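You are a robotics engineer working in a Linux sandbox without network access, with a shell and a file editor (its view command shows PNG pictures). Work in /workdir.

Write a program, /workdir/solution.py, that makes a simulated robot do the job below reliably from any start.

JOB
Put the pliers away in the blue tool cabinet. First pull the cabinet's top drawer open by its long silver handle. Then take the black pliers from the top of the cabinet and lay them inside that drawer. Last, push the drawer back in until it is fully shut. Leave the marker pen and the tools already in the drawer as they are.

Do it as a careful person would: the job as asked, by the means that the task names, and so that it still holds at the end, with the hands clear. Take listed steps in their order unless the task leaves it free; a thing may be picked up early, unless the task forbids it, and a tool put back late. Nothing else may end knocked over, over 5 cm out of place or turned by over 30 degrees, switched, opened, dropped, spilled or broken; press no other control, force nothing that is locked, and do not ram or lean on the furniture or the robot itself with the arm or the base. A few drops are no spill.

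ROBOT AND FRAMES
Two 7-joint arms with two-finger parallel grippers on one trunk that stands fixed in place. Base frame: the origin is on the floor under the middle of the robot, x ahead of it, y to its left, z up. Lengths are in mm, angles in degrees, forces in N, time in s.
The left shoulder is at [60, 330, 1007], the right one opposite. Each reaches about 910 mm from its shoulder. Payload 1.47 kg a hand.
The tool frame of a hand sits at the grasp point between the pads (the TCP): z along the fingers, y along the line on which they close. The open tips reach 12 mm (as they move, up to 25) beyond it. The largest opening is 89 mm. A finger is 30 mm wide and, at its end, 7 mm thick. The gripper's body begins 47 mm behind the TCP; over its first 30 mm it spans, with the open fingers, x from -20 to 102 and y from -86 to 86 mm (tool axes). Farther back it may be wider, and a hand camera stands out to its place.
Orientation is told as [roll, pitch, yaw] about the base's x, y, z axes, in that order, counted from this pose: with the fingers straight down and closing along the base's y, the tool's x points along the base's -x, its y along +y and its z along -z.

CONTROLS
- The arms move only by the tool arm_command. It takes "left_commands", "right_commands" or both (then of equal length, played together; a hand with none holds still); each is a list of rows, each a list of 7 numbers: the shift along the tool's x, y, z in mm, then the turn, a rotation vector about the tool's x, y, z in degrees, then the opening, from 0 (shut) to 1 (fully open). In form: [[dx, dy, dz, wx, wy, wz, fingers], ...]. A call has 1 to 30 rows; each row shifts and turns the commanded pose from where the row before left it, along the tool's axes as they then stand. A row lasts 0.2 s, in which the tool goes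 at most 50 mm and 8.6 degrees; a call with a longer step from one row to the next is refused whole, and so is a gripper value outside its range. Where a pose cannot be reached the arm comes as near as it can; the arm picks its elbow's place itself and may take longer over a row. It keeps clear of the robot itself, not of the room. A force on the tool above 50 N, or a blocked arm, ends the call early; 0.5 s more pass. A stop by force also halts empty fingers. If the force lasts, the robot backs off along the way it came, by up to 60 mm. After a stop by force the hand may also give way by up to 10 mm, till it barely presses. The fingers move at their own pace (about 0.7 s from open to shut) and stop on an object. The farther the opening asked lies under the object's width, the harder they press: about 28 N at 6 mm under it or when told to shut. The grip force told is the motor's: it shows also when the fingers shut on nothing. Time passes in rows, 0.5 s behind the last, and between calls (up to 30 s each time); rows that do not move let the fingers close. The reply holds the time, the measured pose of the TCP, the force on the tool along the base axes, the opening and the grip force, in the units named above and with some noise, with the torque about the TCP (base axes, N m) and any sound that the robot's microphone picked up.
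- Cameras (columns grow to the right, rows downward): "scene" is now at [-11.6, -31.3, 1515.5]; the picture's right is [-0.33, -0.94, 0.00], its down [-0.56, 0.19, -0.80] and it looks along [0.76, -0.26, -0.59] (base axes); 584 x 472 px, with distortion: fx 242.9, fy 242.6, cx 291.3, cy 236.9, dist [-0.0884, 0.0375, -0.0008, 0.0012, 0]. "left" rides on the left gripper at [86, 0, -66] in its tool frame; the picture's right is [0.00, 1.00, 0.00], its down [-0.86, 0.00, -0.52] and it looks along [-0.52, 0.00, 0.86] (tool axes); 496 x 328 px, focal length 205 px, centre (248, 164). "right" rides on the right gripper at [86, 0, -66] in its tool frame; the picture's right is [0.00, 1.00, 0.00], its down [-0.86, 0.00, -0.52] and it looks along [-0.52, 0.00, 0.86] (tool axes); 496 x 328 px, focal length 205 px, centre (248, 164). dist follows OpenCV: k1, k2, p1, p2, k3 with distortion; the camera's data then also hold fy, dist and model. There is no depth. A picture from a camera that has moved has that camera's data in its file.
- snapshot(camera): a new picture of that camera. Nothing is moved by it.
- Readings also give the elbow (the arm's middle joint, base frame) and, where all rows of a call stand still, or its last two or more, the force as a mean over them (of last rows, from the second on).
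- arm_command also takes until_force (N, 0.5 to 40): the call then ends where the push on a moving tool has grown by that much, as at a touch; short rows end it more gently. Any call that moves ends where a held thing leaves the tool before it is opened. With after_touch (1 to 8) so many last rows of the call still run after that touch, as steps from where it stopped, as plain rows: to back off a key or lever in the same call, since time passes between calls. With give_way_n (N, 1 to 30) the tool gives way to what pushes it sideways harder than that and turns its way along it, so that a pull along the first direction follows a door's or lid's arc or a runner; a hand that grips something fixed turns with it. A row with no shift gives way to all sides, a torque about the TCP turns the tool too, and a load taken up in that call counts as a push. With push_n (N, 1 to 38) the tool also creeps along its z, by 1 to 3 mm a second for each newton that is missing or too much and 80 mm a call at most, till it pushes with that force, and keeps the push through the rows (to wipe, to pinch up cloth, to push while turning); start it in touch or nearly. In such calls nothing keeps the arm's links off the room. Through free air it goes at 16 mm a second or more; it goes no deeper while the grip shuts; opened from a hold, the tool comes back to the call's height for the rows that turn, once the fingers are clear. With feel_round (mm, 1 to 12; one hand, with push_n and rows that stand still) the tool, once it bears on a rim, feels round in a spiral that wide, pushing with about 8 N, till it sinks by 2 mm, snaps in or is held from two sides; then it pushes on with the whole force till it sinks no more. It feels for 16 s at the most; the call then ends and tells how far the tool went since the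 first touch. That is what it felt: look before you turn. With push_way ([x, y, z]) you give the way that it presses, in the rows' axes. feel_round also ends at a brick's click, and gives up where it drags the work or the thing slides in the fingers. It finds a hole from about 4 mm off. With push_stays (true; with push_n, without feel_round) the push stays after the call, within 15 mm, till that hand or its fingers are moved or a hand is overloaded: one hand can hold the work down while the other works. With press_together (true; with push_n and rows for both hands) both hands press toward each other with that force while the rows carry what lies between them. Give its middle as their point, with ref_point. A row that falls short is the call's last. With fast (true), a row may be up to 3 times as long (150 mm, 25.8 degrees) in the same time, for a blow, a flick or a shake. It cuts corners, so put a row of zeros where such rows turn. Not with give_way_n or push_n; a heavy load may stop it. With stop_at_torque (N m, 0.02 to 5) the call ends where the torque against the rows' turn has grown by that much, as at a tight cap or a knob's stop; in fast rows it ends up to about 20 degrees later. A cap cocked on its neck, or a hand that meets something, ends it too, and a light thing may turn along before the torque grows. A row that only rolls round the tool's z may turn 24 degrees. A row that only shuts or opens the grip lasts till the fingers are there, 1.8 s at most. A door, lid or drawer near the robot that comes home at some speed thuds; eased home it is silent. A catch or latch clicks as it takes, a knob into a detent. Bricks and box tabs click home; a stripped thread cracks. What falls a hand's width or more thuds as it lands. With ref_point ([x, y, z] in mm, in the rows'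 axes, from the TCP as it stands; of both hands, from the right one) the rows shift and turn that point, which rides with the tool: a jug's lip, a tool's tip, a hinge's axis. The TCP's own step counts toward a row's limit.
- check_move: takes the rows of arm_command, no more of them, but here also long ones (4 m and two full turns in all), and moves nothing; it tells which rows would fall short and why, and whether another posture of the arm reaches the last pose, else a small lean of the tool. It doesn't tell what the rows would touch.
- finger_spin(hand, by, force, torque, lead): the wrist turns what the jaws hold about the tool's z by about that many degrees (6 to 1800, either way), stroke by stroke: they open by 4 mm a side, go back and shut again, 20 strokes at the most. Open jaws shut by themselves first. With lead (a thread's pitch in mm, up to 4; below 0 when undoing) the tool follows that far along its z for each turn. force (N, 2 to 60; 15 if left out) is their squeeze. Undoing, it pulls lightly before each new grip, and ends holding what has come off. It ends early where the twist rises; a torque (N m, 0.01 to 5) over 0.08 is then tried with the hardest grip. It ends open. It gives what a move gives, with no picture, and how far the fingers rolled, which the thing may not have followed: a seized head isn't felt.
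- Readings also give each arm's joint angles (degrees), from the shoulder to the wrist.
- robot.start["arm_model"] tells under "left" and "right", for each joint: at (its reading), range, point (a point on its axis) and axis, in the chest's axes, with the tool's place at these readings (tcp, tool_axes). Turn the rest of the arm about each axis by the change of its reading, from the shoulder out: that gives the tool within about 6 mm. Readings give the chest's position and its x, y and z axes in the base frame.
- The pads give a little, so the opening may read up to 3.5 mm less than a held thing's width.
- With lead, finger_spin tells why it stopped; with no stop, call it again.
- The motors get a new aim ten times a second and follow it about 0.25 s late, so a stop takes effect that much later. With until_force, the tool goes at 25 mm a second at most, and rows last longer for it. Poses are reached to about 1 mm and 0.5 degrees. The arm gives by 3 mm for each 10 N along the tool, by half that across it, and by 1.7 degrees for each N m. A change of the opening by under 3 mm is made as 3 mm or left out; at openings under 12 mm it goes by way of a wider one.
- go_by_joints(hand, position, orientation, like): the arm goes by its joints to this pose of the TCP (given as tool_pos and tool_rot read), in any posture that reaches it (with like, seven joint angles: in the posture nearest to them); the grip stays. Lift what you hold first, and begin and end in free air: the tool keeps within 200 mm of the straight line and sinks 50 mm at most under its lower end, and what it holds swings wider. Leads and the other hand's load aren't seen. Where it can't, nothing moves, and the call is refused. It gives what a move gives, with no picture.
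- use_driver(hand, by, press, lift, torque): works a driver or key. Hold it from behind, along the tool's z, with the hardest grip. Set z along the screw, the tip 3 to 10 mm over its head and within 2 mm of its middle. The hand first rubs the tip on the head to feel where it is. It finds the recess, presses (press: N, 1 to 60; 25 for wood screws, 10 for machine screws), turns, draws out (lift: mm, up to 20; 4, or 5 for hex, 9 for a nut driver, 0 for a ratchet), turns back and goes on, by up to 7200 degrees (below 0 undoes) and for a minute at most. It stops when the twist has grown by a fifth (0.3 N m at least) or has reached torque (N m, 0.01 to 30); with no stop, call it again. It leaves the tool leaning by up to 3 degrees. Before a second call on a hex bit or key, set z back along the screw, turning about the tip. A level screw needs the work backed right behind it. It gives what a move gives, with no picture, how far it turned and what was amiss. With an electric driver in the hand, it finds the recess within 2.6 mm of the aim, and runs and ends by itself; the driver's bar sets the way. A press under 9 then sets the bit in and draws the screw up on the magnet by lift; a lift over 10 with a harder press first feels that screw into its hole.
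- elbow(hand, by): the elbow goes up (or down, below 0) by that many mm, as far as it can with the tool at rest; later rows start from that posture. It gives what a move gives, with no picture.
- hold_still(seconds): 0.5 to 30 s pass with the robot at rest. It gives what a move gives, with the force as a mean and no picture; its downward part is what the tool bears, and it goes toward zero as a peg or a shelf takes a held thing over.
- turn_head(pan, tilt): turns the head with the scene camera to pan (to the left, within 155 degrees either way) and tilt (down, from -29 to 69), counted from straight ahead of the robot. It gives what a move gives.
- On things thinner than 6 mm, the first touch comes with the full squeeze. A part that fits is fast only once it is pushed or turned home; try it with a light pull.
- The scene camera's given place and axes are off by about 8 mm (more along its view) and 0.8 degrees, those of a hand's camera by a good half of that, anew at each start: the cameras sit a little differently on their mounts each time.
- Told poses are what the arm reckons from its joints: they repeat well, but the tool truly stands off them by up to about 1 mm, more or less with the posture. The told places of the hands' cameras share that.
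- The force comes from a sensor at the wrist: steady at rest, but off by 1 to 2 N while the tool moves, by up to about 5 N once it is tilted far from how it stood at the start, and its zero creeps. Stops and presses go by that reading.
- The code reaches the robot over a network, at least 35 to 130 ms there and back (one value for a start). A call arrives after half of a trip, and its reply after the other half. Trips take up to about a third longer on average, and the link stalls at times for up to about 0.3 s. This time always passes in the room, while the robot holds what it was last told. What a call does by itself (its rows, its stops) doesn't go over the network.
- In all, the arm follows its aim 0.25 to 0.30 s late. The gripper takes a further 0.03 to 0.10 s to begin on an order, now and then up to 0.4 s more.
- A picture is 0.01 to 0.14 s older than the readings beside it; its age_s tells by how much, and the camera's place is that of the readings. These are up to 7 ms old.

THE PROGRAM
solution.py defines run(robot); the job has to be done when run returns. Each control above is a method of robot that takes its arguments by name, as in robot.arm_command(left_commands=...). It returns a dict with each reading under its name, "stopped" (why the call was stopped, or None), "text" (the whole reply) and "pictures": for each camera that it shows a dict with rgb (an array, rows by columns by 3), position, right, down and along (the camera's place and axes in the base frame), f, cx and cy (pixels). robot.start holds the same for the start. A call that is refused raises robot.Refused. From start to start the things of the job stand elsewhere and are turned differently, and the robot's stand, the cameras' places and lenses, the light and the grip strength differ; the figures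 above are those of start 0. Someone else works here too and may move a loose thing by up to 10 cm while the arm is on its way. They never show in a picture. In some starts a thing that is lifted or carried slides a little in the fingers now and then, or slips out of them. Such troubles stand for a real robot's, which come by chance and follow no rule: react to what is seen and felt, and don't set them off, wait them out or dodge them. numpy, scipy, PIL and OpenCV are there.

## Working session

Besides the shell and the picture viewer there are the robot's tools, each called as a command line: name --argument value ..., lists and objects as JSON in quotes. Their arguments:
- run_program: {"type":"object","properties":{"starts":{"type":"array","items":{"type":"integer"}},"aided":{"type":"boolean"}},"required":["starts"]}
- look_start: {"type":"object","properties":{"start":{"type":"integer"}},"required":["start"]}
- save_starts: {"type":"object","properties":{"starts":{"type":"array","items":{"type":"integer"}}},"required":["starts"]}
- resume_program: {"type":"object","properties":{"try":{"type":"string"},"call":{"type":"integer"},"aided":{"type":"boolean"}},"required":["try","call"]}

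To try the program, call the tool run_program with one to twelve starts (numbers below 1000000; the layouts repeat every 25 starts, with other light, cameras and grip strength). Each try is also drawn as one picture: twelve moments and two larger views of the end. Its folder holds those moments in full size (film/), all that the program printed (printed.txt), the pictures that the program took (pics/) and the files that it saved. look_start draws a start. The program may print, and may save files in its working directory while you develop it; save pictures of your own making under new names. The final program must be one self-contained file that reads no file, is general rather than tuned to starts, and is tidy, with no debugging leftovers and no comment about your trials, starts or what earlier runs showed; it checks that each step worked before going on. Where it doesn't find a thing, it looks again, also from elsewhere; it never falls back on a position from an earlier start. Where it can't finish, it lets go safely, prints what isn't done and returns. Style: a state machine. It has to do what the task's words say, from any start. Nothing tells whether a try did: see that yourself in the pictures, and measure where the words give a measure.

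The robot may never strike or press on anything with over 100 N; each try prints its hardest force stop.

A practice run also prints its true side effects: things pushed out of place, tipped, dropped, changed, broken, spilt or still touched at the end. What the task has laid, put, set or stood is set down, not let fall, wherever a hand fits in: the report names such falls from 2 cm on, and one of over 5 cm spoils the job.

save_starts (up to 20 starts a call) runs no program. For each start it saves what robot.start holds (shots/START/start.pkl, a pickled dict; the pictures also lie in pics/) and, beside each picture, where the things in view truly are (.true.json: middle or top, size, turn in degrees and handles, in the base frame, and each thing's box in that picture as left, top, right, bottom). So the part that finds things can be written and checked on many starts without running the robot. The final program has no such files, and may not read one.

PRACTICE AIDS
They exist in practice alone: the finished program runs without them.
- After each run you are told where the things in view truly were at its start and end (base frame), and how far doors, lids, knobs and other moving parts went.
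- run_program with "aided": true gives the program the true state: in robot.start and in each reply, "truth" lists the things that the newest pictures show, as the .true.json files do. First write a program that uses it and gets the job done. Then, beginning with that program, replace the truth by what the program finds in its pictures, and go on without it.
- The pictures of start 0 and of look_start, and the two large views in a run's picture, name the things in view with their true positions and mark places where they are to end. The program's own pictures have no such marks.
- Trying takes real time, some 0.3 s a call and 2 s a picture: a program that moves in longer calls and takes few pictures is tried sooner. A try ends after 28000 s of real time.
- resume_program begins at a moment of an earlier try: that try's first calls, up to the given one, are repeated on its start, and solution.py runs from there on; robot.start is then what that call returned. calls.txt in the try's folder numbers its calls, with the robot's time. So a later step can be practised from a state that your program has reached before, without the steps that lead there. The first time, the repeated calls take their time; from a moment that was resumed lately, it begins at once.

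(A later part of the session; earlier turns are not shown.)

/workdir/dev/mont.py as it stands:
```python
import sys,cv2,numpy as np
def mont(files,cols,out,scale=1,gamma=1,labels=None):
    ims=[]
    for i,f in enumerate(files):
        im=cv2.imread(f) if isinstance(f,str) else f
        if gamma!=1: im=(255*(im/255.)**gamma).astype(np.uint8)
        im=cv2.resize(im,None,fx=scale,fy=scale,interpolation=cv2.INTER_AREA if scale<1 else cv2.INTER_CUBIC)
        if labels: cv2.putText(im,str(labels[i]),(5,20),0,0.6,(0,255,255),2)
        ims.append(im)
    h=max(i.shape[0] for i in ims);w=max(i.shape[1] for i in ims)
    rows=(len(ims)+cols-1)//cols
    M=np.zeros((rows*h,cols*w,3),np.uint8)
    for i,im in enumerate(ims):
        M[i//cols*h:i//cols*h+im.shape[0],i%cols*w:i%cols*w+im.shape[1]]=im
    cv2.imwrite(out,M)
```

```bash
cd /workdir/dev && cat p4_vis.py; cat mk.sh; ls; cat lib.py
```

```text
# ------------------------------------------------------------------ seeing


class View:
    """A picture with its camera, and a mask of the pixels that the robot does not hide."""

    def __init__(self, body, camera, picture):
        self.camera, self.position = camera, np.array(picture["position"], float)
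        self.axes = np.array([picture["right"], picture["down"], picture["along"]], float)
        self.focal = np.array([picture["f"], picture.get("fy", picture["f"])])
        self.centre = np.array([picture["cx"], picture["cy"]])
        self.dist = np.array(picture.get("dist", np.zeros(5)), float)
        self.rgb = np.asarray(picture["rgb"], np.float32)
        self.clear = np.ones(self.rgb.shape[:2], np.uint8)
        for hand in HANDS:
            if hand == camera:
                self.hide_fingers(body.position(hand), body.rotation(hand), body.width(hand))
            else:
                self.hide_arm(body.arms[hand], body.joints(hand))

    def project(self, points):
        """Pixels of base-frame points; those behind the camera fall outside the picture."""
        local = (points - self.position) @ self.axes.T
        x, y = np.clip(np.moveaxis(local[..., :2], -1, 0) / np.maximum(local[..., 2], 1), -4, 4)
        k1, k2, p1, p2, k3 = self.dist
        r = np.minimum(x * x + y * y, 4)
        gain = 1 + r * (k1 + r * (k2 + r * k3))
        bent = np.stack([x * gain + 2 * p1 * x * y + p2 * (r + 2 * x * x),
                         y * gain + 2 * p2 * x * y + p1 * (r + 2 * y * y)], -1)
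        return np.where(local[..., 2:] > 1, bent * self.focal + self.centre, -1000).astype(np.float32)

    def hide(self, corners):
        corners = corners[(corners - self.position) @ self.axes[2] > 5]
        if len(corners) > 2:
            cv2.fillConvexPoly(self.clear, cv2.convexHull(self.project(corners).astype(np.int32)), 0)

    def hide_arm(self, arm, q):
        shell = 1.1 * unit([d for d in product((-1, 0, 1), repeat=3) if any(d)])
        for centre, radius in zip(arm.balls(q)[0], arm.radius):
            self.hide(centre + radius * shell)

    def hide_fingers(self, pos, rot, opening):
        for side, (thick, front) in product((-1, 1), ((15, tip_reach(opening) + 4), (36, -22))):
            across = side * (opening / 2 - 5), side * (opening / 2 + thick)
            self.hide(np.array(list(product((-21, 21), across, (-75, front)))) @ rot.T + pos)

    def sample(self, points):
        """The colours at a grid of base-frame points, and which of them are in sight."""
        pixels = self.project(points)
        colour = cv2.remap(self.rgb, pixels, None, cv2.INTER_LINEAR, borderMode=cv2.BORDER_REPLICATE)
        return colour, cv2.remap(self.clear, pixels, None, cv2.INTER_NEAREST) > 0


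def level_grid(low, high, z, cell):
    x, y = np.meshgrid(np.arange(low[0], high[0] + cell / 2, cell), np.arange(low[1], high[1] + cell / 2, cell))
    return np.stack([x, y, np.full(x.shape, float(z))], -1)


def blueness(colour):
    return colour[..., 2] - colour[..., 0]


def slide(image, kernel):
    """The sum of an image under a kernel, at every place."""
    return cv2.filter2D(image, -1, kernel, borderType=cv2.BORDER_CONSTANT)


def guess_cabinet(views):
    """The pose at which a dark rectangle in a blue rim suits the pictures best."""
    cell = 8.0
    grid = level_grid((-200, -1400), (1600, 1400), RIM_Z, cell)
    rise_x, rise_y, mat = np.zeros((3,) + grid.shape[:2], np.float32)
    for view in views:
        colour, seen = view.sample(grid)
        white = np.percentile(view.rgb.mean(-1), 90)
        blue = np.clip((blueness(colour) / (colour.mean(-1) + 0.15 * white) - 0.1) / 0.2, 0, 1)
        dark = np.clip((0.45 - colour.mean(-1) / white) / 0.15, 0, 1) * (1 - blue)
        weight = ndimage.maximum_filter(dark, 5) * ndimage.minimum_filter(seen, 3)
        for rise, axis in ((rise_x, 1), (rise_y, 0)):
            rise += weight * blue * (np.roll(dark, 2, axis) - np.roll(dark, -2, axis))
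        mat += seen * (dark - 0.7)
    half, middle = (MAT.high - MAT.low) / 2, (MAT.high + MAT.low) / 2
    patch = level_grid((-432, -432), (432, 432), 0, cell)
    guesses = []
    for yaw in range(0, 180, 2):
        axes = turn(UP, yaw)
        local = (patch @ axes)[..., :2]
        out = np.abs(local) - half
        normal = (np.sign(local) * np.exp(-((out - 4) / 14) ** 2) * (out[..., ::-1] < 0)) @ axes[:2, :2].T
        score = slide(rise_x, normal[..., 0]) + slide(rise_y, normal[..., 1]) + slide(mat, 0.1 * (out.max(-1) < 0))
        best = np.unravel_index(score.argmax(), score.shape)
        guesses.append((score[best], yaw, grid[best]))
    _, yaw, centre = max(guesses, key=lambda guess: guess[0])
    frames = [Frame(*(centre[:2] - turn(UP, y)[:2, :2] @ middle), y) for y in (yaw, yaw - 180)]
    # The cabinet backs on to a wall, so the robot stands on the drawers' side of its middle.
    return max(frames, key=lambda frame: frame.to_local(np.zeros(3))[1])


def rim_line(view, cabinet, axis, side):
    """Where one side of the mat meets the rim: its shift, its turn and the length seen, or None."""
    across = np.arange(-30.0, 31.0)
    along = np.arange(MAT.low[1 - axis] + 25, MAT.high[1 - axis] - 25, 2.0)
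    along = along[:len(along) // 10 * 10]
    points = np.full((len(along), len(across), 3), RIM_Z)
    points[..., axis] = (MAT.high if side > 0 else MAT.low)[axis] + side * across
    points[..., 1 - axis] = along[:, None]
    colour, seen = view.sample(cabinet.to_base(points))
    colour, seen = colour.reshape(-1, 10, len(across), 3).mean(1), seen.reshape(len(along) // 10, -1).all(1)
    rise = ndimage.gaussian_filter1d(blueness(colour), 2.0, axis=1, order=1)
    good = seen & (rise.max(1) > 0.5) & (np.abs(across[rise.argmax(1)]) < 27)
    at = along.reshape(-1, 10).mean(1)[good] - along.mean()
    shift = side * across[rise.argmax(1)][good]
    if len(at) < 6:
        return None
    slope, offset = stats.siegelslopes(shift, at)
    near = np.abs(shift - slope * at - offset) < 2.5
    if near.sum() < 6:
        return None
    slope, offset = np.polyfit(at[near], shift[near], 1)
    return offset, np.degrees(slope) * (1 if axis else -1), at[near].std() * np.sqrt(12)


def robust_mean(values, weights, scale):
    mean = np.median(values)
    for _ in range(5):
        mean = np.average(values, weights=weights / (1 + ((values - mean) / scale) ** 2))
    return mean


def fit_cabinet(views, cabinet, sides):
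    """Refines the cabinet's pose on its rim; None unless that many sides of it show, with a corner among them."""
    middle = np.append((MAT.high + MAT.low) / 2, 0)
    for _ in range(3):
        lines = []
        for view, axis, side in product(views, (0, 1), (-1, 1)):
            line = rim_line(view, cabinet, axis, side)
            if line and abs(line[1]) < 5:
                eye = cabinet.to_local(view.position)
                slant = abs((MAT.high if side > 0 else MAT.low)[axis] - eye[axis]) / max(eye[2] - RIM_Z, 1)
                lines.append((axis, side, *line, (0.4 if view.camera == "scene" else 1.0) / (1 + slant ** 2)))
        if len({line[:2] for line in lines}) < sides or len({line[0] for line in lines}) < 2:
            return None
        axis, _, offset, twist, length, trust = np.array(lines).T
        weight = trust * np.minimum(length, 400) ** 2
        shift = [robust_mean(offset[axis == k], weight[axis == k], 8.0) for k in (0, 1)]
        yaw = cabinet.yaw + robust_mean(twist, weight, 0.8)
        cabinet = Frame(*(cabinet.to_base(middle + (*shift, 0)) - turn(UP, yaw) @ middle)[:2], yaw)
    return cabinet


def measure_drawer(view, cabinet, about):
    """How far the top drawer stands out, from the blue top edge of its front; None if that does not show."""
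    grid = level_grid((-270, max(about - 170, 0)), (270, about + 10), DRAWER_TOP_Z, 2.0)
    colour, seen = view.sample(cabinet.to_base(grid))
    blue = np.array([np.median(row[ok]) if ok.sum() > 40 else 0.0 for row, ok in zip(blueness(colour), seen)])
    ridge = -ndimage.gaussian_filter1d(blue, 4.0, order=2, mode="nearest") * 16
    return grid[ridge.argmax(), 0, 1] + (HANDLE_DEPTH + FRONT_DEPTH) / 2 if ridge.max() > 4 else None


class Pliers(Frame):
    """Pliers that lie level in the cabinet frame, x toward their jaws, the halves spread by some degrees."""

    PIVOT = 45.0
    MIDDLE = 10.0  # height of their outline above what they lie on
    STATIONS = np.array([-87.0, -62.0, -40.0, -15.0, 14.0, 35.0, 62.0, 87.0])
    HALF_WIDTHS = (27.0, 27.0, 27.0, 25.5, 21.5, 12.0, 13.0, 6.0)

    def __init__(self, x, y, yaw, spread=0.0):
        super().__init__(x, y, yaw)
        self.spread = min(abs(spread), 32.0)

    def half_width(self, along):
        gape = np.abs(along - self.PIVOT) * np.tan(np.radians(self.spread / 2))
        return np.interp(along, self.STATIONS, self.HALF_WIDTHS) + gape

    def outline(self):
        return self.to_base([(x, side * self.half_width(x), 5) for x in self.STATIONS for side in (-1, 0, 1)])

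    def parts(self, points):
        """Signed distances of points from the steel and from the grips."""
        local = self.to_local(points)
        x, y = local[..., 0] - self.PIVOT, np.abs(local[..., 1])
        cos, sin = np.cos(np.radians(self.spread / 2)), np.sign(x) * np.sin(np.radians(self.spread / 2))
        x, y = self.PIVOT + cos * x + sin * y, cos * y - sin * x
        spine = np.interp(x, (-87, -40, -10, 14, 34), (20.5, 20, 18, 14, 7))
        grips = np.maximum(np.abs(y - spine) - 6.8, np.abs(x + 36.5) - 50.5)
        neck = np.maximum(np.abs(y - spine) - 5.2, np.abs(x - 24) - 10)
        head = np.max([y - np.interp(x, (31, 52, 66, 87), (11, 11.5, 13, 6)), -y - 1.5, np.abs(x - 59) - 28], axis=0)
        return np.minimum(neck, head), grips

    def look(self, points):
        """Their log brightness on a dark ground at these points, and where it counts."""
        steel, grips = self.parts(points)
        outside = np.minimum(steel, grips)
        x, y, _ = np.moveaxis(self.to_local(points), -1, 0)
        look = -0.3 * np.exp(-np.maximum(outside, 0) / 10) - 0.3 * np.exp(-((x - 10) / 40) ** 2 - (y / 12) ** 2)
        for part, level in ((grips, 0.15), (steel, 0.8)):
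            cover = np.clip(0.5 - part / 3, 0, 1)
            look = look * (1 - cover) + level * cover
        # Bare ground in front of the jaws tells them from the end of a spanner.
        counts = np.clip((13 - np.minimum(outside, np.hypot(x - 105, y))) / 2, 0, 1)
        return look.astype(np.float32), counts.astype(np.float32)


def likeness(total, seen, shade, look, counts):
    """Correlation of a picture with a pattern where it is seen, and the share of the pattern that is seen.

    total sums an image under a kernel.
    """
    area = np.maximum(total(seen, counts), 1)
    shade_sum, look_sum = total(shade, counts), total(seen, counts * look)
    both = total(shade, counts * look) - shade_sum * look_sum / area
    shade_spread = np.maximum(total(shade * shade, counts) - shade_sum ** 2 / area, 0) + 0.005 * area
    look_spread = np.maximum(total(seen, counts * look ** 2) - look_sum ** 2 / area, 1)
    whole = (counts * look ** 2).sum() - (counts * look).sum() ** 2 / counts.sum()
    return both / np.sqrt(shade_spread * look_spread), look_spread / whole


def hidden(points, eye, boxes):
    """Which points have a box between them and the eye."""
    toward = np.where(np.abs(eye - points) < 1e-6, 1e-6, eye - points)
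    blocked = np.zeros(points.shape[:-1], bool)
    for box in boxes:
        ends = np.array([(corner - points) / toward for corner in np.array(box)])
        blocked |= np.maximum(ends.min(0).max(-1), 0) < np.minimum(ends.max(0).min(-1), 1)
    return blocked


class Surface:
    """The cabinet's top or the drawer's floor, with a map of the things on it."""

    CELL = 2.0
    OVERHANG = 70.0  # how far a thing may jut out over the front edge
    THING_HEIGHT = 24.0

    def __init__(self, tray, screens, unseen_is_free):
        self.tray, self.z, self.screens = tray, tray.z, screens
        self.grid = level_grid(tray.low, tray.high + (0, self.OVERHANG), tray.z + Pliers.MIDDLE, self.CELL)
        self.covered = np.zeros(self.grid.shape[:2], bool)
        self.distance = None
        self.note(where=True, covered=not unseen_is_free)

    def note(self, where, covered):
        self.covered = np.where(where & (self.grid[..., 1] < self.tray.high[1]), covered, self.covered)
        distance = ndimage.distance_transform_edt(~self.covered) * self.CELL
        self.distance = distance if self.covered.any() else np.full(distance.shape, 1e3)

    def cells(self, points):
        return np.moveaxis((points[..., :2] - self.tray.low) / self.CELL, -1, 0)[::-1]

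    def gap(self, points):
        """The least level gap of each set of points (u, a, height above the surface) to the things and the wall."""
        flat, height = points[..., :2], points[..., 2]
        things = ndimage.map_coordinates(self.distance, self.cells(points), order=0, mode="nearest")
        wall = np.minimum(flat - self.tray.low, self.tray.high - flat).min(-1)
        return np.minimum(np.where(height < self.THING_HEIGHT, things, np.inf),
                          np.where(height < self.tray.wall, wall, np.inf)).min(-1)


class TopView:
    """A picture of a surface, redrawn as seen from straight above."""

    def __init__(self, view, cabinet, surface):
        self.surface = surface
        colour, self.seen = view.sample(cabinet.to_base(surface.grid))
        self.seen &= ~hidden(surface.grid, cabinet.to_local(view.position), surface.screens)
        self.shade = self.even_out(np.log(colour.max(-1) + 8))

    def even_out(self, shade):
        """Takes off the surface's own brightness, which changes slowly but for the stripe of its front edge."""
        nearest = ndimage.distance_transform_edt(~self.seen, return_distances=False, return_indices=True)
        rough = ndimage.median_filter(shade[tuple(nearest)][::4, ::4], 15)
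        shade = shade - cv2.resize(ndimage.gaussian_filter(rough, 1.5), shade.shape[::-1])
        edge = self.surface.grid[:, 0, 1] > self.surface.tray.high[1] - 14
        for row in np.flatnonzero(edge & (self.seen.sum(1) > 60)):
            shade[row] -= np.median(shade[row, self.seen[row]])
        return (np.clip(shade, -0.7, 0.8) * self.seen).astype(np.float32)

    def note_things(self, pliers=None):
        """Enters what shows in the surface's map, leaving out specks of paint and the given pliers."""
        surface = self.surface
        known = self.seen & (np.minimum(*pliers.parts(surface.grid)) > 8 if pliers else True)
        marked = known & (self.shade > 0.4) & (surface.grid[..., 1] < surface.tray.high[1] - 10)
        labels, _ = ndimage.label(ndimage.binary_closing(marked, iterations=2) | marked)
        sizes = [np.array(labels[box].shape) * surface.CELL for box in ndimage.find_objects(labels)]
        surface.note(known, np.array([False] + [size.max() >= 24 and size.min() >= 8 for size in sizes])[labels])

    def match(self, guess):
        """Fits the pliers' pattern from a guess on; gives its likeness, the share that is seen, and the pose."""
        patch = level_grid((-100, -76), (118, 76), 0, Surface.CELL)
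        images = (self.seen.astype(np.float32), self.shade)

        def compare(pose):
            cells = self.surface.cells(Frame(*pose[:3]).to_base(patch))
            warped = [ndimage.map_coordinates(image, cells, order=1) for image in images]
            return likeness(np.vdot, *warped, *Pliers(0, 0, 0, pose[3]).look(patch))

        def misfit(pose):
            like, share = compare(pose)
            return -like * np.sqrt(share)

        start = np.array([*guess.origin[:2], guess.yaw, guess.spread])
        options = {"initial_simplex": start + 3 * np.eye(5, 4, -1), "xatol": 0.2, "fatol": 2e-3}
        pose = optimize.minimize(misfit, start, method="Nelder-Mead", options=options).x
        return (*compare(pose), Pliers(*pose))

    def find_pliers(self):
        """The likeness (up to 1) and the pose of what looks most like the whole pliers."""
        small = [cv2.GaussianBlur(image, (3, 3), 0)[::2, ::2] for image in (self.seen.astype(np.float32), self.shade)]
        patch = level_grid((-120, -120), (120, 120), 0, 2 * Surface.CELL)
        guesses = []
        for yaw, spread in product(range(0, 360, 6), (0, 11, 22)):
            like, share = likeness(slide, *small, *Pliers(0, 0, yaw, spread).look(patch))
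            score = like * np.sqrt(share)
            best = np.unravel_index(score.argmax(), score.shape)
            guesses.append((score[best], *self.surface.grid[::2, ::2][best][:2], yaw, spread))
        fits = [self.match(Pliers(*guess[1:])) for guess in sorted(guesses)[-6:]]
        return max(((like * np.sqrt(share), pliers) for like, share, pliers in fits), key=lambda fit: fit[0])
cd /workdir/dev
cat p1_head.py p2_kin.py p3_body.py p4_vis.py p5_task.py > ../solution.py
if [ "$1" = dbg ]; then cat dbg.py dbg2.py $2 >> ../solution.py; fi
python3 -m py_compile ../solution.py; wc -l ../solution.py
base.py
cam.py
dbg.py
dbg2.py
dq.py
e1.py
e2.py
e3.py
kin.py
lib.py
m1.png
m2.png
mk.sh
mont.py
ortho.py
ov.py
p1_head.py
p2_kin.py
p3_body.py
p4_vis.py
p5_task.py
show.py
sl.sh
sm.py
t1.py
t2.py
t3.py
t4.py
tab.py
tr.py
v1
v1.py
x1.py
for f in ('p1_head','p2_kin','p3_body','p4_vis','p5_task','dbg'):
    import os
    if os.path.exists(f'/workdir/dev/{f}.py'): exec(compile(open(f'/workdir/dev/{f}.py').read(),f'/workdir/dev/{f}.py','exec'))
from cam import load
from mont import mont
import pickle,glob,time
class Fake:
    Refused=KeyError
    def __init__(s,d): s.start=d
def true_pliers(t,cab):
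    F=Frame(*t['centre'][:2],t['yaw']);c=cab.to_local(F.to_base((0,7,0)));return Frame(c[0],c[1],t['yaw']-cab.yaw)
wrap=lambda x:(x+180)%360-180
def run_views(r):
    "[(index, View, reply)] of a logged run, and the log"
    L=pickle.load(open(f'/workdir/runs/{r}/log.pkl','rb')); b=Body(Fake(L[0][2])); out=[]
    for i,(n,k,o) in enumerate(L):
        if 'left_tool_pos' in o: b.reading=o
        for c,p in o.get('pictures',{}).items(): out.append((i,View(b,c,p),o))
    return out,L
```

```bash
cd /workdir/dev && cat dbg.py dbg2.py sm.py sl.sh; ls ../runs | tail -30; ls ../shots | head -50; cat t3.py t4.py
```

```text
import pickle as _pk, time as _time
class Spy:
    def __init__(s,r):
        s._r=r; s.start=r.start; s.Refused=r.Refused; s.log=[('start',{},r.start)]
    def __getattr__(s,n):
        f=getattr(s._r,n)
        def g(**k):
            try: o=f(**k)
            except s._r.Refused as e:
                print('   REFUSED',n,{a:b for a,b in k.items() if 'commands' not in a},e); raise
            s.log.append((n,k,o))
            h=k.get('hand') or ('left' if 'left_commands' in k else 'right' if 'right_commands' in k else s.__dict__.get('h'))
            s.h=h
            if n in('arm_command','go_by_joints','hold_still') and h:
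                extra=[l for l in o['text'].split('\n') if not l.startswith(('left','right','time','chest','head','truth'))]
                print('  ',len(s.log)-1,n[:3],h[0],'t',o['time'],o[h+'_tool_pos'],o[h+'_tool_rot'],'F',o[h+'_force'],'T',o[h+'_torque'],'w',o[h+'_grip_width'],o[h+'_grip_force'],'q',[round(v) for v in o[h+'_joint angles']],
                  ('dq %.0f'%np.abs(np.array(k['like'])-o[h+'_joint angles']).max() if 'like' in k else ''),(o['stopped'] or '')[11:90],[e for e in extra if not e.startswith('stopped')] or '')
            elif n=='snapshot': print('  ',len(s.log)-1,'snap',k['camera'])
            elif n=='check_move': print('   check',o['text'])
            return o
        return g
    def save(s): _pk.dump([(n,k,dict(o)) for n,k,o in s.log],open('log.pkl','wb'))
def true_frame(tr):
    d=[t for t in tr if t['name']=='top tool cabinet drawer'][0]
    a=unit(d['axis']); h=np.array(d['handles'][0])-a*d['now']
    return Frame(h[0],h[1],np.degrees(np.arctan2(-a[0],a[1])))

def _wrap(cls,name,show):
    f=getattr(cls,name)
    def g(self,*a,**k):
        t=_time.process_time()
        if show is None: print('==',name)
        r=f(self,*a,**k)
        if show: print('#',name,show(self,a,r),'(%.1fs)'%(_time.process_time()-t))
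        return r
    setattr(cls,name,g)
for _n in 'locate open_drawer inspect find nudge pick lay check shut_drawer finish'.split(): _wrap(Job,_n,None)
_f=lambda F:(np.round(F.origin[:2],1).tolist(),round(float(F.yaw),1))
def _d(d):
    if isinstance(d,Grasp): return (np.round(d.place).tolist(),np.round(d.rot[:,2],2).tolist(),round(float(d.width)),round(float(d.opening)))
    return _f(d) if isinstance(d,Frame) else d
_wrap(TopView,'find_pliers',lambda s,a,r:(round(float(r[0]),2),_f(r[1]),round(float(r[1].spread)),s.surface.z))
_m=TopView.match
def _mm(s,g):
    import sys
    r=_m(s,g)
    if sys._getframe(1).f_code.co_name in ('pinch','lie_as_seen'): print('# match',round(float(r[0]),2),round(float(r[1]),2),_f(r[2]),'d %.1f'%np.linalg.norm(r[2].origin-g.origin),'yaw %.1f'%(r[2].yaw-g.yaw))
    return r
TopView.match=_mm
_wrap(Job,'begin',lambda s,a,r:(len(a[0]),round(float(a[0][0].cost),1),s.hand,_d(r.detail),'cab',_f(s.cabinet),round(float(s.out),1)))
_wrap(Job,'lay_plans',lambda s,a,r:(len(r),r and (round(float(r[0].cost),1),_d(r[0].stroke.detail))))
_wrap(Job,'feel_handle',lambda s,a,r:r)
_wrap(Job,'lower',lambda s,a,r:round(s.body.position(s.hand)[2]-a[0][2],1))
_md=measure_drawer
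def measure_drawer(*a):
    r=_md(*a);print('# measure_drawer',a[2],r);return r
_run=run
def run(robot):
    import sys,traceback
    so=sys.stdout;sys.stdout=open('out.txt','w');robot=Spy(robot)
    try: _run(robot)
    finally:
        robot.save();sys.stdout.close();sys.stdout=so
        print(''.join(l for l in open('out.txt') if l[0] not in ' #=' or 'REFUSED' in l))
import sys,pickle,glob,re,numpy as np
for d in sorted(glob.glob('/workdir/runs/'+sys.argv[1]+'*')):
    L=pickle.load(open(d+'/log.pkl','rb')); first={};last={}
    for n,k,o in L:
        for t in o.get('truth',[]): first.setdefault(t['name'],t); last[t['name']]=t
    txt=open(d+'/out.txt').read()
    F=max(np.linalg.norm(o[h+'_force']) for n,k,o in L if 'left_force' in o for h in('left','right'))
    p=last.get('pliers')
    print(d[14:],p and (p['centre'][2],p['tilt']),'Fmax %.0f'%F,'match',re.findall(r'# match (\S+ \S+) .*d (\S+) yaw (\S+)',txt),'low',re.findall(r'# lower (\S+)',txt),'feel',[round(float(x),1) for x in re.findall(r'# feel_handle (\S+)',txt)],
      'w',re.findall(r' w ([45]\d\.\d) 2\d\.\d.*\n== lay',txt),set(re.findall(r'heard: \w+',txt))-{'heard: click'} or '', 'dq',max(map(int,re.findall(r'dq (\d+)',txt))))
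# short log from first pick on
sed -n "/== ${2:-pick}/,/== ${3:-shut}/p" /workdir/runs/$1/out.txt | grep -v 'lay_plans\|snap' | sed -e 's/ q \[[^]]*\]//' -e "s/, 'cab.*//" -e 's/the force on the tool changed.*/TOUCH/' | awk '!(/ go_ / && / w 8[0-9]\./)' | cut -c1-150
005_start5
005_start6
005_start8
006_start2
007_start0
007_start1
007_start10
007_start11
007_start12
007_start3
007_start4
007_start5
007_start6
007_start7
007_start8
007_start9
008_start7
009_start7
010_start7
011_start10
012_start12
012_start13
012_start14
012_start15
012_start16
012_start17
012_start18
012_start23
012_start6
012_start7
0
1
10
11
12
13
14
15
16
17
18
19
2
20
21
22
23
24
25
26
27
28
29
3
30
31
32
33
34
35
36
37
38
39
4
5
6
7
8
9
from lib import *
def tips(o): return np.array([(x,s*(o/2+t),tip_reach(o)) for x in(-15,15) for s in(-1,1) for t in(0,7)])
def strokes(cab,pl,alongs,rolls,skews,w):
    S=[]
    for along,roll,skew,flip,tilt in product(alongs,rolls,skews,(0,180),range(-30,66,8)):
        R=turn((1,0,0),roll)@turn(UP,flip+skew)@turn((0,1,0),tilt)@FINGERS_DOWN
        tip=R@(-15*np.clip(tilt/25,-1,1),0,tip_reach(w));p=np.array([along-tip[0],-tip[1],959+1.2-(tips(w)@R.T)[:,2].min()])
        p=cab.to_base(pl.to_base(p));R=cab.axes@pl.axes@R
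        S.append(Stroke([p+35*UP-25*R[:,2],p,p+35*UP],R,abs(tilt)/30+abs(roll)/8+abs(skew)/10,(along,roll,skew,flip,tilt)))
    return S
rng=np.random.default_rng(1)
def test(s,shift):
    d,T=load(s);b=Body(Fake(d));cab=true_frame(T.values());pl=true_pliers(T['pliers'],cab)
    pl=Frame(*(pl.origin[:2]+shift),pl.yaw)
    ends=pl.to_base([(87,0,0),(-87,27,0),(-87,-27,0)])[:,:2]
    if shift.any() and ((ends<MAT.low)|(ends>MAT.high)).any(): return
    out=[]
    for name,args in (('H0',((-45,-22),(0,),(0,),52)),('head0',((48,),(0,),(0,),23)),('H6',((-45,-22),(-6,6),(0,),52)),('Hskew',((-45,-22),(0,),(-20,20),52)),('head16',((48,),(-16,-8,8,16),(0,),23)),('headskew',((48,),(-10,0,10),(-40,-20,20,40),23)),('any',((48,-45),(0,),(-90,-60,60),23))):
        S=strokes(cab,pl,*args);R=[]
        for h,o in (HANDS,HANDS[::-1]):
            if np.linalg.norm(cab.to_base(pl.origin)[:2]-b.arms[h].point[0][:2])>1000: continue
            R+=Planner(b.arms[h],b.joints(h),b.arms[o],np.array([0,-60 if o=='right' else -60,0,120,0,100,0]),cab,FURNITURE).rank(S)[:1]
        R.sort(key=lambda p:p.cost)
        out.append((name,)+((round(float(R[0].cost),1),R[0].hand[0],R[0].stroke.detail) if R else ()))
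        if name=='H0' and R and R[0].cost<5: return True
    print(s,shift.round(),pl.origin[:2].round(),round(pl.yaw),[o for o in out if len(o)>1])
for s in range(25): test(s,np.zeros(2))
print()
n=0
for s in range(25):
    for k in range(4):
        n+=bool(test(s,turn(UP,rng.uniform(0,360))[:2,0]*rng.uniform(50,100)))
print(n)
from lib import *
vs,L=run_views('007_start6'); T=true_frame(L[0][2]['truth']); print(T.origin,T.yaw)
for n in (3,7,11):
    views=[v for i,v,o in vs[:n]]
    g=guess_cabinet(views); print(n,[v.camera for v in views],g.origin,g.yaw)
views=[v for i,v,o in vs[:7]]
for v in views: print(v.camera,[ (lambda l:l and np.round(l,1).tolist())(rim_line(v,T,ax,sd)) for ax in (0,1) for sd in (-1,1)])
ims=[]
for v in views:
    c,s=v.sample(T.to_base(level_grid((-450,-600),(450,100),RIM_Z,2)))
    ims.append((c*s[...,None])[...,::-1].astype(np.uint8)); ims.append(np.dstack([np.clip(128+4*blueness(c),0,255)*s]*3).astype(np.uint8))
mont([ims[i] for i in (0,1,2,3,10,11,12,13)],4,'/tmp/a2.png',0.8,0.7)
```

run_program --starts '[19,20,21,22,24,25,26,27,28,29,30,42]' --aided true

```text
start 19: the program ran to its end; ended at 173 s after 82 calls; force stops 0; side effects: none; picture: runs/013_start19/film.png
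truly, at the start (base frame, mm): top tool cabinet drawer middle [700.0, -367.0, 872.0], slid to 0.0 (shut 0.0, open 375.0); pliers middle [758.0, -332.0, 968.0], turned 11.0 degrees; marker cap middle [481.0, -465.0, 968.0], turned 0.0 degrees; marker middle [481.0, -413.0, 968.0], turned 0.0 degrees; bottom right fittings cabinet drawer middle [594.0, -614.0, 1282.0], slid to 0.0 (shut 0.0, open 125.0); top right fittings cabinet drawer middle [594.0, -614.0, 1363.0], slid to 0.0 (shut 0.0, open 125.0)
truly, at the end (base frame, mm): top tool cabinet drawer middle [700.0, -367.0, 872.0], slid to -0.0 (shut 0.0, open 375.0); marker cap middle [481.0, -465.0, 968.0], turned 0.0 degrees; marker middle [481.0, -413.0, 968.0], turned 0.0 degrees; bottom right fittings cabinet drawer middle [594.0, -614.0, 1282.0], slid to 0.0 (shut 0.0, open 125.0); top right fittings cabinet drawer middle [594.0, -614.0, 1363.0], slid to 0.0 (shut 0.0, open 125.0)
truly, parts that move: top tool cabinet drawer slides from 0 (shut) to 375 (open) mm: 0 at the start, 0 to 311.7 on the way, -0 at the end; bottom right fittings cabinet drawer slides from 0 (shut) to 125 (open) mm: 0 at the start, 0 to 0 on the way, 0 at the end; top right fittings cabinet drawer slides from 0 (shut) to 125 (open) mm: 0 at the start, 0 to 0 on the way, 0 at the end; bottom middle fittings cabinet drawer slides from 0 (shut) to 125 (open) mm: 0 at the start, 0 to 0 on the way, 0 at the end; top middle fittings cabinet drawer slides from 0 (shut) to 125 (open) mm: 0 at the start, 0 to 0 on the way, 0 at the end; bottom left fittings cabinet drawer slides from 0 (shut) to 125 (open) mm: 0 at the start, 0 to 0 on the way, 0 at the end; top left fittings cabinet drawer slides from 0 (shut) to 125 (open) mm: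 0 at the start, 0 to 0 on the way, 0 at the end; second tool cabinet drawer slides from 0 (shut) to 375 (open) mm: 0 at the start, 0 to 0 on the way, 0 at the end
The pliers are in the drawer and it is shut.

start 20: the program ran to its end; ended at 188 s after 85 calls; force stops 0; side effects: none; picture: runs/013_start20/film.png
truly, at the start (base frame, mm): top tool cabinet drawer middle [700.0, -317.0, 872.0], slid to 0.0 (shut 0.0, open 375.0); pliers middle [610.0, -481.0, 968.0], turned -41.0 degrees; marker middle [481.0, -363.0, 968.0], turned 0.0 degrees; marker cap middle [481.0, -415.0, 968.0], turned 0.0 degrees; bottom right fittings cabinet drawer middle [594.0, -564.0, 1282.0], slid to 0.0 (shut 0.0, open 125.0)
truly, at the end (base frame, mm): top tool cabinet drawer middle [700.0, -317.0, 872.0], slid to -0.0 (shut 0.0, open 375.0); marker cap middle [481.0, -415.0, 968.0], turned 0.0 degrees; bottom right fittings cabinet drawer middle [594.0, -564.0, 1282.0], slid to 0.0 (shut 0.0, open 125.0); marker middle [481.0, -363.0, 968.0], turned 0.0 degrees; top right fittings cabinet drawer middle [594.0, -564.0, 1363.0], slid to 0.0 (shut 0.0, open 125.0)
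truly, parts that move: top tool cabinet drawer slides from 0 (shut) to 375 (open) mm: 0 at the start, 0 to 310.6 on the way, -0 at the end; bottom right fittings cabinet drawer slides from 0 (shut) to 125 (open) mm: 0 at the start, 0 to 0 on the way, 0 at the end; second tool cabinet drawer slides from 0 (shut) to 375 (open) mm: 0 at the start, 0 to 0 on the way, 0 at the end; third tool cabinet drawer slides from 0 (shut) to 375 (open) mm: 0 at the start, 0 to 0 on the way, 0 at the end; fourth tool cabinet drawer slides from 0 (shut) to 375 (open) mm: 0 at the start, 0 to 0 on the way, 0 at the end; top right fittings cabinet drawer slides from 0 (shut) to 125 (open) mm: 0 at the start, 0 to 0 on the way, 0 at the end
The pliers are in the drawer and it is shut.

start 21: the program ran to its end; ended at 189 s after 83 calls; force stops 0; side effects: none; picture: runs/013_start21/film.png
truly, at the start (base frame, mm): top tool cabinet drawer middle [700.0, -367.0, 872.0], slid to 0.0 (shut 0.0, open 375.0); pliers middle [740.0, -406.0, 968.0], turned 159.0 degrees; marker cap middle [481.0, -465.0, 968.0], turned 0.0 degrees; bottom right fittings cabinet drawer middle [594.0, -614.0, 1282.0], slid to 0.0 (shut 0.0, open 125.0); marker middle [481.0, -413.0, 968.0], turned 0.0 degrees; top right fittings cabinet drawer middle [594.0, -614.0, 1363.0], slid to 0.0 (shut 0.0, open 125.0)
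truly, at the end (base frame, mm): top tool cabinet drawer middle [700.0, -367.0, 872.0], slid to -0.0 (shut 0.0, open 375.0); marker cap middle [481.0, -465.0, 968.0], turned 0.0 degrees; marker middle [481.0, -413.0, 968.0], turned 0.0 degrees; bottom right fittings cabinet drawer middle [594.0, -614.0, 1282.0], slid to 0.0 (shut 0.0, open 125.0); top right fittings cabinet drawer middle [594.0, -614.0, 1363.0], slid to 0.0 (shut 0.0, open 125.0)
truly, parts that move: top tool cabinet drawer slides from 0 (shut) to 375 (open) mm: 0 at the start, 0 to 311.3 on the way, -0 at the end; bottom right fittings cabinet drawer slides from 0 (shut) to 125 (open) mm: 0 at the start, 0 to 0 on the way, 0 at the end; top right fittings cabinet drawer slides from 0 (shut) to 125 (open) mm: 0 at the start, 0 to 0 on the way, 0 at the end; bottom middle fittings cabinet drawer slides from 0 (shut) to 125 (open) mm: 0 at the start, 0 to 0 on the way, 0 at the end; top middle fittings cabinet drawer slides from 0 (shut) to 125 (open) mm: 0 at the start, 0 to 0 on the way, 0 at the end; second tool cabinet drawer slides from 0 (shut) to 375 (open) mm: 0 at the start, 0 to 0 on the way, 0 at the end; bottom left fittings cabinet drawer slides from 0 (shut) to 125 (open) mm: 0 at the start, 0 to 0 on the way, 0 at the end; top left fittings cabinet drawer slides from 0 (shut) to 125 (open) mm: 0 at the start, 0 to 0 on the way, 0 at the end
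The pliers are in the drawer and it is shut.

start 22: the program ran to its end; ended at 182 s after 81 calls; force stops 0; side effects: none; picture: runs/013_start22/film.png
truly, at the start (base frame, mm): top tool cabinet drawer middle [700.0, -267.0, 872.0], slid to 0.0 (shut 0.0, open 375.0); pliers middle [641.0, -336.0, 968.0], turned 18.0 degrees; marker middle [481.0, -313.0, 968.0], turned 0.0 degrees; marker cap middle [481.0, -365.0, 968.0], turned 0.0 degrees
truly, at the end (base frame, mm): top tool cabinet drawer middle [700.0, -267.0, 872.0], slid to -0.0 (shut 0.0, open 375.0); bottom right fittings cabinet drawer middle [594.0, -514.0, 1282.0], slid to 0.0 (shut 0.0, open 125.0); marker cap middle [481.0, -365.0, 968.0], turned 0.0 degrees; top right fittings cabinet drawer middle [594.0, -514.0, 1363.0], slid to 0.0 (shut 0.0, open 125.0); marker middle [481.0, -313.0, 968.0], turned 0.0 degrees
truly, parts that move: top tool cabinet drawer slides from 0 (shut) to 375 (open) mm: 0 at the start, 0 to 310.8 on the way, -0 at the end; bottom right fittings cabinet drawer slides from 0 (shut) to 125 (open) mm: 0 at the start, 0 to 0 on the way, 0 at the end; second tool cabinet drawer slides from 0 (shut) to 375 (open) mm: 0 at the start, 0 to 0 on the way, 0 at the end; third tool cabinet drawer slides from 0 (shut) to 375 (open) mm: 0 at the start, 0 to 0 on the way, 0 at the end; fourth tool cabinet drawer slides from 0 (shut) to 375 (open) mm: 0 at the start, 0 to 0 on the way, 0 at the end; top right fittings cabinet drawer slides from 0 (shut) to 125 (open) mm: 0 at the start, 0 to 0 on the way, 0 at the end
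The pliers are in the drawer and it is shut.

start 24: the program ran to its end; ended at 181 s after 85 calls; force stops 0; side effects: none; picture: runs/013_start24/film.png
truly, at the start (base frame, mm): top tool cabinet drawer middle [700.0, -267.0, 872.0], slid to 0.0 (shut 0.0, open 375.0); pliers middle [733.0, -377.0, 968.0], turned -82.0 degrees; marker middle [481.0, -313.0, 968.0], turned 0.0 degrees; marker cap middle [481.0, -365.0, 968.0], turned 0.0 degrees
truly, at the end (base frame, mm): top tool cabinet drawer middle [700.0, -267.0, 872.0], slid to -0.0 (shut 0.0, open 375.0); bottom right fittings cabinet drawer middle [594.0, -514.0, 1282.0], slid to 0.0 (shut 0.0, open 125.0); marker cap middle [481.0, -365.0, 968.0], turned 0.0 degrees; top right fittings cabinet drawer middle [594.0, -514.0, 1363.0], slid to 0.0 (shut 0.0, open 125.0); marker middle [481.0, -313.0, 968.0], turned 0.0 degrees
truly, parts that move: top tool cabinet drawer slides from 0 (shut) to 375 (open) mm: 0 at the start, 0 to 310.6 on the way, -0 at the end; top right fittings cabinet drawer slides from 0 (shut) to 125 (open) mm: 0 at the start, 0 to 0 on the way, 0 at the end; top middle fittings cabinet drawer slides from 0 (shut) to 125 (open) mm: 0 at the start, 0 to 0 on the way, 0 at the end; top left fittings cabinet drawer slides from 0 (shut) to 125 (open) mm: 0 at the start, 0 to 0 on the way, 0 at the end; bottom right fittings cabinet drawer slides from 0 (shut) to 125 (open) mm: 0 at the start, 0 to 0 on the way, 0 at the end; second tool cabinet drawer slides from 0 (shut) to 375 (open) mm: 0 at the start, 0 to 0 on the way, 0 at the end; third tool cabinet drawer slides from 0 (shut) to 375 (open) mm: 0 at the start, 0 to 0 on the way, 0 at the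 end; fourth tool cabinet drawer slides from 0 (shut) to 375 (open) mm: 0 at the start, 0 to 0 on the way, 0 at the end
The pliers are in the drawer and it is shut.

start 25: the program ran to its end; ended at 228 s after 94 calls; force stops 0; side effects: none; picture: runs/013_start25/film.png
truly, at the start (base frame, mm): top tool cabinet drawer middle [750.0, -367.0, 872.0], slid to 0.0 (shut 0.0, open 375.0); pliers middle [719.0, -547.0, 968.0], turned -115.0 degrees; marker middle [531.0, -413.0, 968.0], turned 0.0 degrees; marker cap middle [531.0, -465.0, 968.0], turned 0.0 degrees
truly, at the end (base frame, mm): top tool cabinet drawer middle [750.0, -367.0, 872.0], slid to -0.0 (shut 0.0, open 375.0); marker cap middle [531.0, -465.0, 968.0], turned 0.0 degrees; marker middle [531.0, -413.0, 968.0], turned 0.0 degrees
truly, parts that move: top tool cabinet drawer slides from 0 (shut) to 375 (open) mm: 0 at the start, 0 to 311.9 on the way, -0 at the end; bottom right fittings cabinet drawer slides from 0 (shut) to 125 (open) mm: 0 at the start, 0 to 0 on the way, 0 at the end; top right fittings cabinet drawer slides from 0 (shut) to 125 (open) mm: 0 at the start, 0 to 0 on the way, 0 at the end; bottom middle fittings cabinet drawer slides from 0 (shut) to 125 (open) mm: 0 at the start, 0 to 0 on the way, 0 at the end; second tool cabinet drawer slides from 0 (shut) to 375 (open) mm: 0 at the start, 0 to 0 on the way, 0 at the end; third tool cabinet drawer slides from 0 (shut) to 375 (open) mm: 0 at the start, 0 to 0 on the way, 0 at the end; fourth tool cabinet drawer slides from 0 (shut) to 375 (open) mm: 0 at the start, 0 to 0 on the way, 0 at the end
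The pliers are in the drawer and it is shut.

start 26: the program ran to its end; ended at 180 s after 82 calls; force stops 0; side effects: none; picture: runs/013_start26/film.png
truly, at the start (base frame, mm): top tool cabinet drawer middle [700.0, -417.0, 872.0], slid to 0.0 (shut 0.0, open 375.0); pliers middle [581.0, -463.0, 968.0], turned -60.0 degrees; marker cap middle [481.0, -515.0, 968.0], turned 0.0 degrees; marker middle [481.0, -463.0, 968.0], turned 0.0 degrees; bottom right fittings cabinet drawer middle [594.0, -664.0, 1282.0], slid to 0.0 (shut 0.0, open 125.0); top right fittings cabinet drawer middle [594.0, -664.0, 1363.0], slid to 0.0 (shut 0.0, open 125.0)
truly, at the end (base frame, mm): top tool cabinet drawer middle [700.0, -417.0, 872.0], slid to -0.0 (shut 0.0, open 375.0); pliers middle [593.0, -489.0, 860.0], turned -20.0 degrees; marker cap middle [481.0, -515.0, 968.0], turned 0.0 degrees; marker middle [481.0, -463.0, 968.0], turned 0.0 degrees; bottom right fittings cabinet drawer middle [594.0, -664.0, 1282.0], slid to 0.0 (shut 0.0, open 125.0)
truly, parts that move: top tool cabinet drawer slides from 0 (shut) to 375 (open) mm: 0 at the start, 0 to 311.3 on the way, -0 at the end; bottom right fittings cabinet drawer slides from 0 (shut) to 125 (open) mm: 0 at the start, 0 to 0 on the way, 0 at the end; top right fittings cabinet drawer slides from 0 (shut) to 125 (open) mm: 0 at the start, 0 to 0 on the way, 0 at the end; bottom middle fittings cabinet drawer slides from 0 (shut) to 125 (open) mm: 0 at the start, 0 to 0 on the way, 0 at the end; top middle fittings cabinet drawer slides from 0 (shut) to 125 (open) mm: 0 at the start, 0 to 0 on the way, 0 at the end; bottom left fittings cabinet drawer slides from 0 (shut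) to 125 (open) mm: 0 at the start, 0 to 0 on the way, 0 at the end; top left fittings cabinet drawer slides from 0 (shut) to 125 (open) mm: 0 at the start, 0 to 0 on the way, 0 at the end; second tool cabinet drawer slides from 0 (shut) to 375 (open) mm: 0 at the start, 0 to 0 on the way, 0 at the end
The pliers are in the drawer and it is shut.

start 27: the program ran to its end; ended at 222 s after 99 calls; force stops 0; side effects: none; picture: runs/013_start27/film.png
truly, at the start (base frame, mm): top tool cabinet drawer middle [700.0, -417.0, 872.0], slid to 0.0 (shut 0.0, open 375.0); pliers middle [641.0, -444.0, 968.0], turned 142.0 degrees; marker middle [481.0, -463.0, 968.0], turned 0.0 degrees; marker cap middle [481.0, -515.0, 968.0], turned 0.0 degrees; bottom right fittings cabinet drawer middle [594.0, -664.0, 1282.0], slid to 0.0 (shut 0.0, open 125.0)
truly, at the end (base frame, mm): top tool cabinet drawer middle [700.0, -417.0, 872.0], slid to -0.0 (shut 0.0, open 375.0); pliers middle [572.0, -453.0, 860.0], turned 129.0 degrees; marker cap middle [481.0, -515.0, 968.0], turned 0.0 degrees; marker middle [481.0, -463.0, 968.0], turned 0.0 degrees; bottom right fittings cabinet drawer middle [594.0, -664.0, 1282.0], slid to 0.0 (shut 0.0, open 125.0)
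truly, parts that move: top tool cabinet drawer slides from 0 (shut) to 375 (open) mm: 0 at the start, 0 to 311.8 on the way, -0 at the end; bottom right fittings cabinet drawer slides from 0 (shut) to 125 (open) mm: 0 at the start, 0 to 0 on the way, 0 at the end; bottom left fittings cabinet drawer slides from 0 (shut) to 125 (open) mm: 0 at the start, 0 to 0 on the way, 0 at the end; top left fittings cabinet drawer slides from 0 (shut) to 125 (open) mm: 0 at the start, 0 to 0 on the way, 0 at the end; second tool cabinet drawer slides from 0 (shut) to 375 (open) mm: 0 at the start, 0 to 0 on the way, 0 at the end; third tool cabinet drawer slides from 0 (shut) to 375 (open) mm: 0 at the start, 0 to 0 on the way, 0 at the end; fourth tool cabinet drawer slides from 0 (shut) to 375 (open) mm: 0 at the start, 0 to 0 on the way, 0 at the end
Trying to lay the pliers in the drawer: they slipped out on the way.
The pliers are in the drawer and it is shut.

start 28: the program ran to its end; ended at 165 s after 74 calls; force stops 0; side effects: none; picture: runs/013_start28/film.png
truly, at the start (base frame, mm): top tool cabinet drawer middle [700.0, -317.0, 872.0], slid to 0.0 (shut 0.0, open 375.0); pliers middle [600.0, -291.0, 968.0], turned -41.0 degrees; marker cap middle [481.0, -415.0, 968.0], turned 0.0 degrees; marker middle [481.0, -363.0, 968.0], turned 0.0 degrees; bottom right fittings cabinet drawer middle [594.0, -564.0, 1282.0], slid to 0.0 (shut 0.0, open 125.0); top right fittings cabinet drawer middle [594.0, -564.0, 1363.0], slid to 0.0 (shut 0.0, open 125.0)
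truly, at the end (base frame, mm): top tool cabinet drawer middle [700.0, -317.0, 872.0], slid to -0.0 (shut 0.0, open 375.0); pliers middle [558.0, -382.0, 860.0], turned -41.0 degrees; marker cap middle [481.0, -415.0, 968.0], turned 0.0 degrees; marker middle [481.0, -363.0, 968.0], turned 0.0 degrees; bottom right fittings cabinet drawer middle [594.0, -564.0, 1282.0], slid to 0.0 (shut 0.0, open 125.0); top right fittings cabinet drawer middle [594.0, -564.0, 1363.0], slid to 0.0 (shut 0.0, open 125.0)
truly, parts that move: top tool cabinet drawer slides from 0 (shut) to 375 (open) mm: 0 at the start, 0 to 310.8 on the way, -0 at the end; bottom right fittings cabinet drawer slides from 0 (shut) to 125 (open) mm: 0 at the start, 0 to 0 on the way, 0 at the end; top right fittings cabinet drawer slides from 0 (shut) to 125 (open) mm: 0 at the start, 0 to 0 on the way, 0 at the end; bottom middle fittings cabinet drawer slides from 0 (shut) to 125 (open) mm: 0 at the start, 0 to 0 on the way, 0 at the end; top middle fittings cabinet drawer slides from 0 (shut) to 125 (open) mm: 0 at the start, 0 to 0 on the way, 0 at the end; bottom left fittings cabinet drawer slides from 0 (shut) to 125 (open) mm: 0 at the start, 0 to 0 on the way, 0 at the end; second tool cabinet drawer slides from 0 (shut) to 375 (open) mm: 0 at the start, 0 to 0 on the way, 0 at the end; top left fittings cabinet drawer slides from 0 (shut) to 125 (open) mm: 0 at the start, 0 to 0 on the way, 0 at the end
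The pliers are in the drawer and it is shut.

start 29: the program ran to its end; ended at 443 s after 180 calls; force stops 0; side effects: none; picture: runs/013_start29/film.png
truly, at the start (base frame, mm): top tool cabinet drawer middle [700.0, -317.0, 872.0], slid to 0.0 (shut 0.0, open 375.0); pliers middle [870.0, -380.0, 968.0], turned 152.0 degrees; marker middle [481.0, -363.0, 968.0], turned 0.0 degrees; marker cap middle [481.0, -415.0, 968.0], turned 0.0 degrees
truly, at the end (base frame, mm): top tool cabinet drawer middle [700.0, -317.0, 872.0], slid to -0.0 (shut 0.0, open 375.0); marker cap middle [481.0, -415.0, 968.0], turned 0.0 degrees; bottom right fittings cabinet drawer middle [594.0, -564.0, 1282.0], slid to 0.0 (shut 0.0, open 125.0); marker middle [481.0, -363.0, 968.0], turned 0.0 degrees; top right fittings cabinet drawer middle [594.0, -564.0, 1363.0], slid to 0.0 (shut 0.0, open 125.0)
truly, parts that move: top tool cabinet drawer slides from 0 (shut) to 375 (open) mm: 0 at the start, 0 to 311.5 on the way, -0 at the end; second tool cabinet drawer slides from 0 (shut) to 375 (open) mm: 0 at the start, 0 to 0 on the way, 0 at the end; third tool cabinet drawer slides from 0 (shut) to 375 (open) mm: 0 at the start, 0 to 0 on the way, 0 at the end; fourth tool cabinet drawer slides from 0 (shut) to 375 (open) mm: 0 at the start, 0 to 0 on the way, 0 at the end; bottom right fittings cabinet drawer slides from 0 (shut) to 125 (open) mm: 0 at the start, 0 to 0 on the way, 0 at the end; top right fittings cabinet drawer slides from 0 (shut) to 125 (open) mm: 0 at the start, 0 to 0 on the way, 0 at the end
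Trying to take the pliers: the fingers did not get down beside them.
Trying to lay the pliers in the drawer: they slipped out on the way.
Trying to lay the pliers in the drawer: they slipped out on the way down.
Trying to take the pliers: they do not lie between the fingers.
Trying to take the pliers: they do not lie between the fingers.
Trying to take the pliers: they slipped out as they were lifted.
The pliers are in the drawer and it is shut.

start 30: the program ran to its end; ended at 160 s after 73 calls; force stops 0; side effects: none; picture: runs/013_start30/film.png
truly, at the start (base frame, mm): top tool cabinet drawer middle [755.0, 236.0, 872.0], slid to 0.0 (shut 0.0, open 375.0); pliers middle [887.0, 414.0, 968.0], turned -44.0 degrees
truly, at the end (base frame, mm): top tool cabinet drawer middle [755.0, 236.0, 872.0], slid to -0.0 (shut 0.0, open 375.0); pliers middle [679.0, 83.0, 860.0], turned -126.0 degrees
truly, parts that move: top tool cabinet drawer slides from 0 (shut) to 375 (open) mm: 0 at the start, 0 to 308.8 on the way, -0 at the end; bottom right fittings cabinet drawer slides from 0 (shut) to 125 (open) mm: 0 at the start, 0 to 0 on the way, 0 at the end; top right fittings cabinet drawer slides from 0 (shut) to 125 (open) mm: 0 at the start, 0 to 0 on the way, 0 at the end; bottom middle fittings cabinet drawer slides from 0 (shut) to 125 (open) mm: 0 at the start, 0 to 0 on the way, 0 at the end; top middle fittings cabinet drawer slides from 0 (shut) to 125 (open) mm: 0 at the start, 0 to 0 on the way, 0 at the end; bottom left fittings cabinet drawer slides from 0 (shut) to 125 (open) mm: 0 at the start, 0 to 0 on the way, 0 at the end; top left fittings cabinet drawer slides from 0 (shut) to 125 (open) mm: 0 at the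 start, 0 to 0 on the way, 0 at the end; second tool cabinet drawer slides from 0 (shut) to 375 (open) mm: 0 at the start, 0 to 0 on the way, 0 at the end
The pliers are in the drawer and it is shut.

start 42: the program ran to its end; ended at 189 s after 88 calls; force stops 0; side effects: none; picture: runs/013_start42/film.png
truly, at the start (base frame, mm): top tool cabinet drawer middle [700.0, -367.0, 872.0], slid to 0.0 (shut 0.0, open 375.0); pliers middle [695.0, -535.0, 968.0], turned -170.0 degrees; marker middle [481.0, -413.0, 968.0], turned 0.0 degrees; marker cap middle [481.0, -465.0, 968.0], turned 0.0 degrees
truly, at the end (base frame, mm): top tool cabinet drawer middle [700.0, -367.0, 872.0], slid to -0.0 (shut 0.0, open 375.0); marker cap middle [481.0, -465.0, 968.0], turned 0.0 degrees; marker middle [481.0, -413.0, 968.0], turned 0.0 degrees; bottom right fittings cabinet drawer middle [594.0, -614.0, 1282.0], slid to 0.0 (shut 0.0, open 125.0); top right fittings cabinet drawer middle [594.0, -614.0, 1363.0], slid to 0.0 (shut 0.0, open 125.0)
truly, parts that move: top tool cabinet drawer slides from 0 (shut) to 375 (open) mm: 0 at the start, 0 to 310.6 on the way, -0 at the end; bottom right fittings cabinet drawer slides from 0 (shut) to 125 (open) mm: 0 at the start, 0 to 0 on the way, 0 at the end; top right fittings cabinet drawer slides from 0 (shut) to 125 (open) mm: 0 at the start, 0 to 0 on the way, 0 at the end; bottom middle fittings cabinet drawer slides from 0 (shut) to 125 (open) mm: 0 at the start, 0 to 0 on the way, 0 at the end; second tool cabinet drawer slides from 0 (shut) to 375 (open) mm: 0 at the start, 0 to 0 on the way, 0 at the end; third tool cabinet drawer slides from 0 (shut) to 375 (open) mm: 0 at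 the start, 0 to 0 on the way, 0 at the end; fourth tool cabinet drawer slides from 0 (shut) to 375 (open) mm: 0 at the start, 0 to 0 on the way, 0 at the end
The pliers are in the drawer and it is shut.
```

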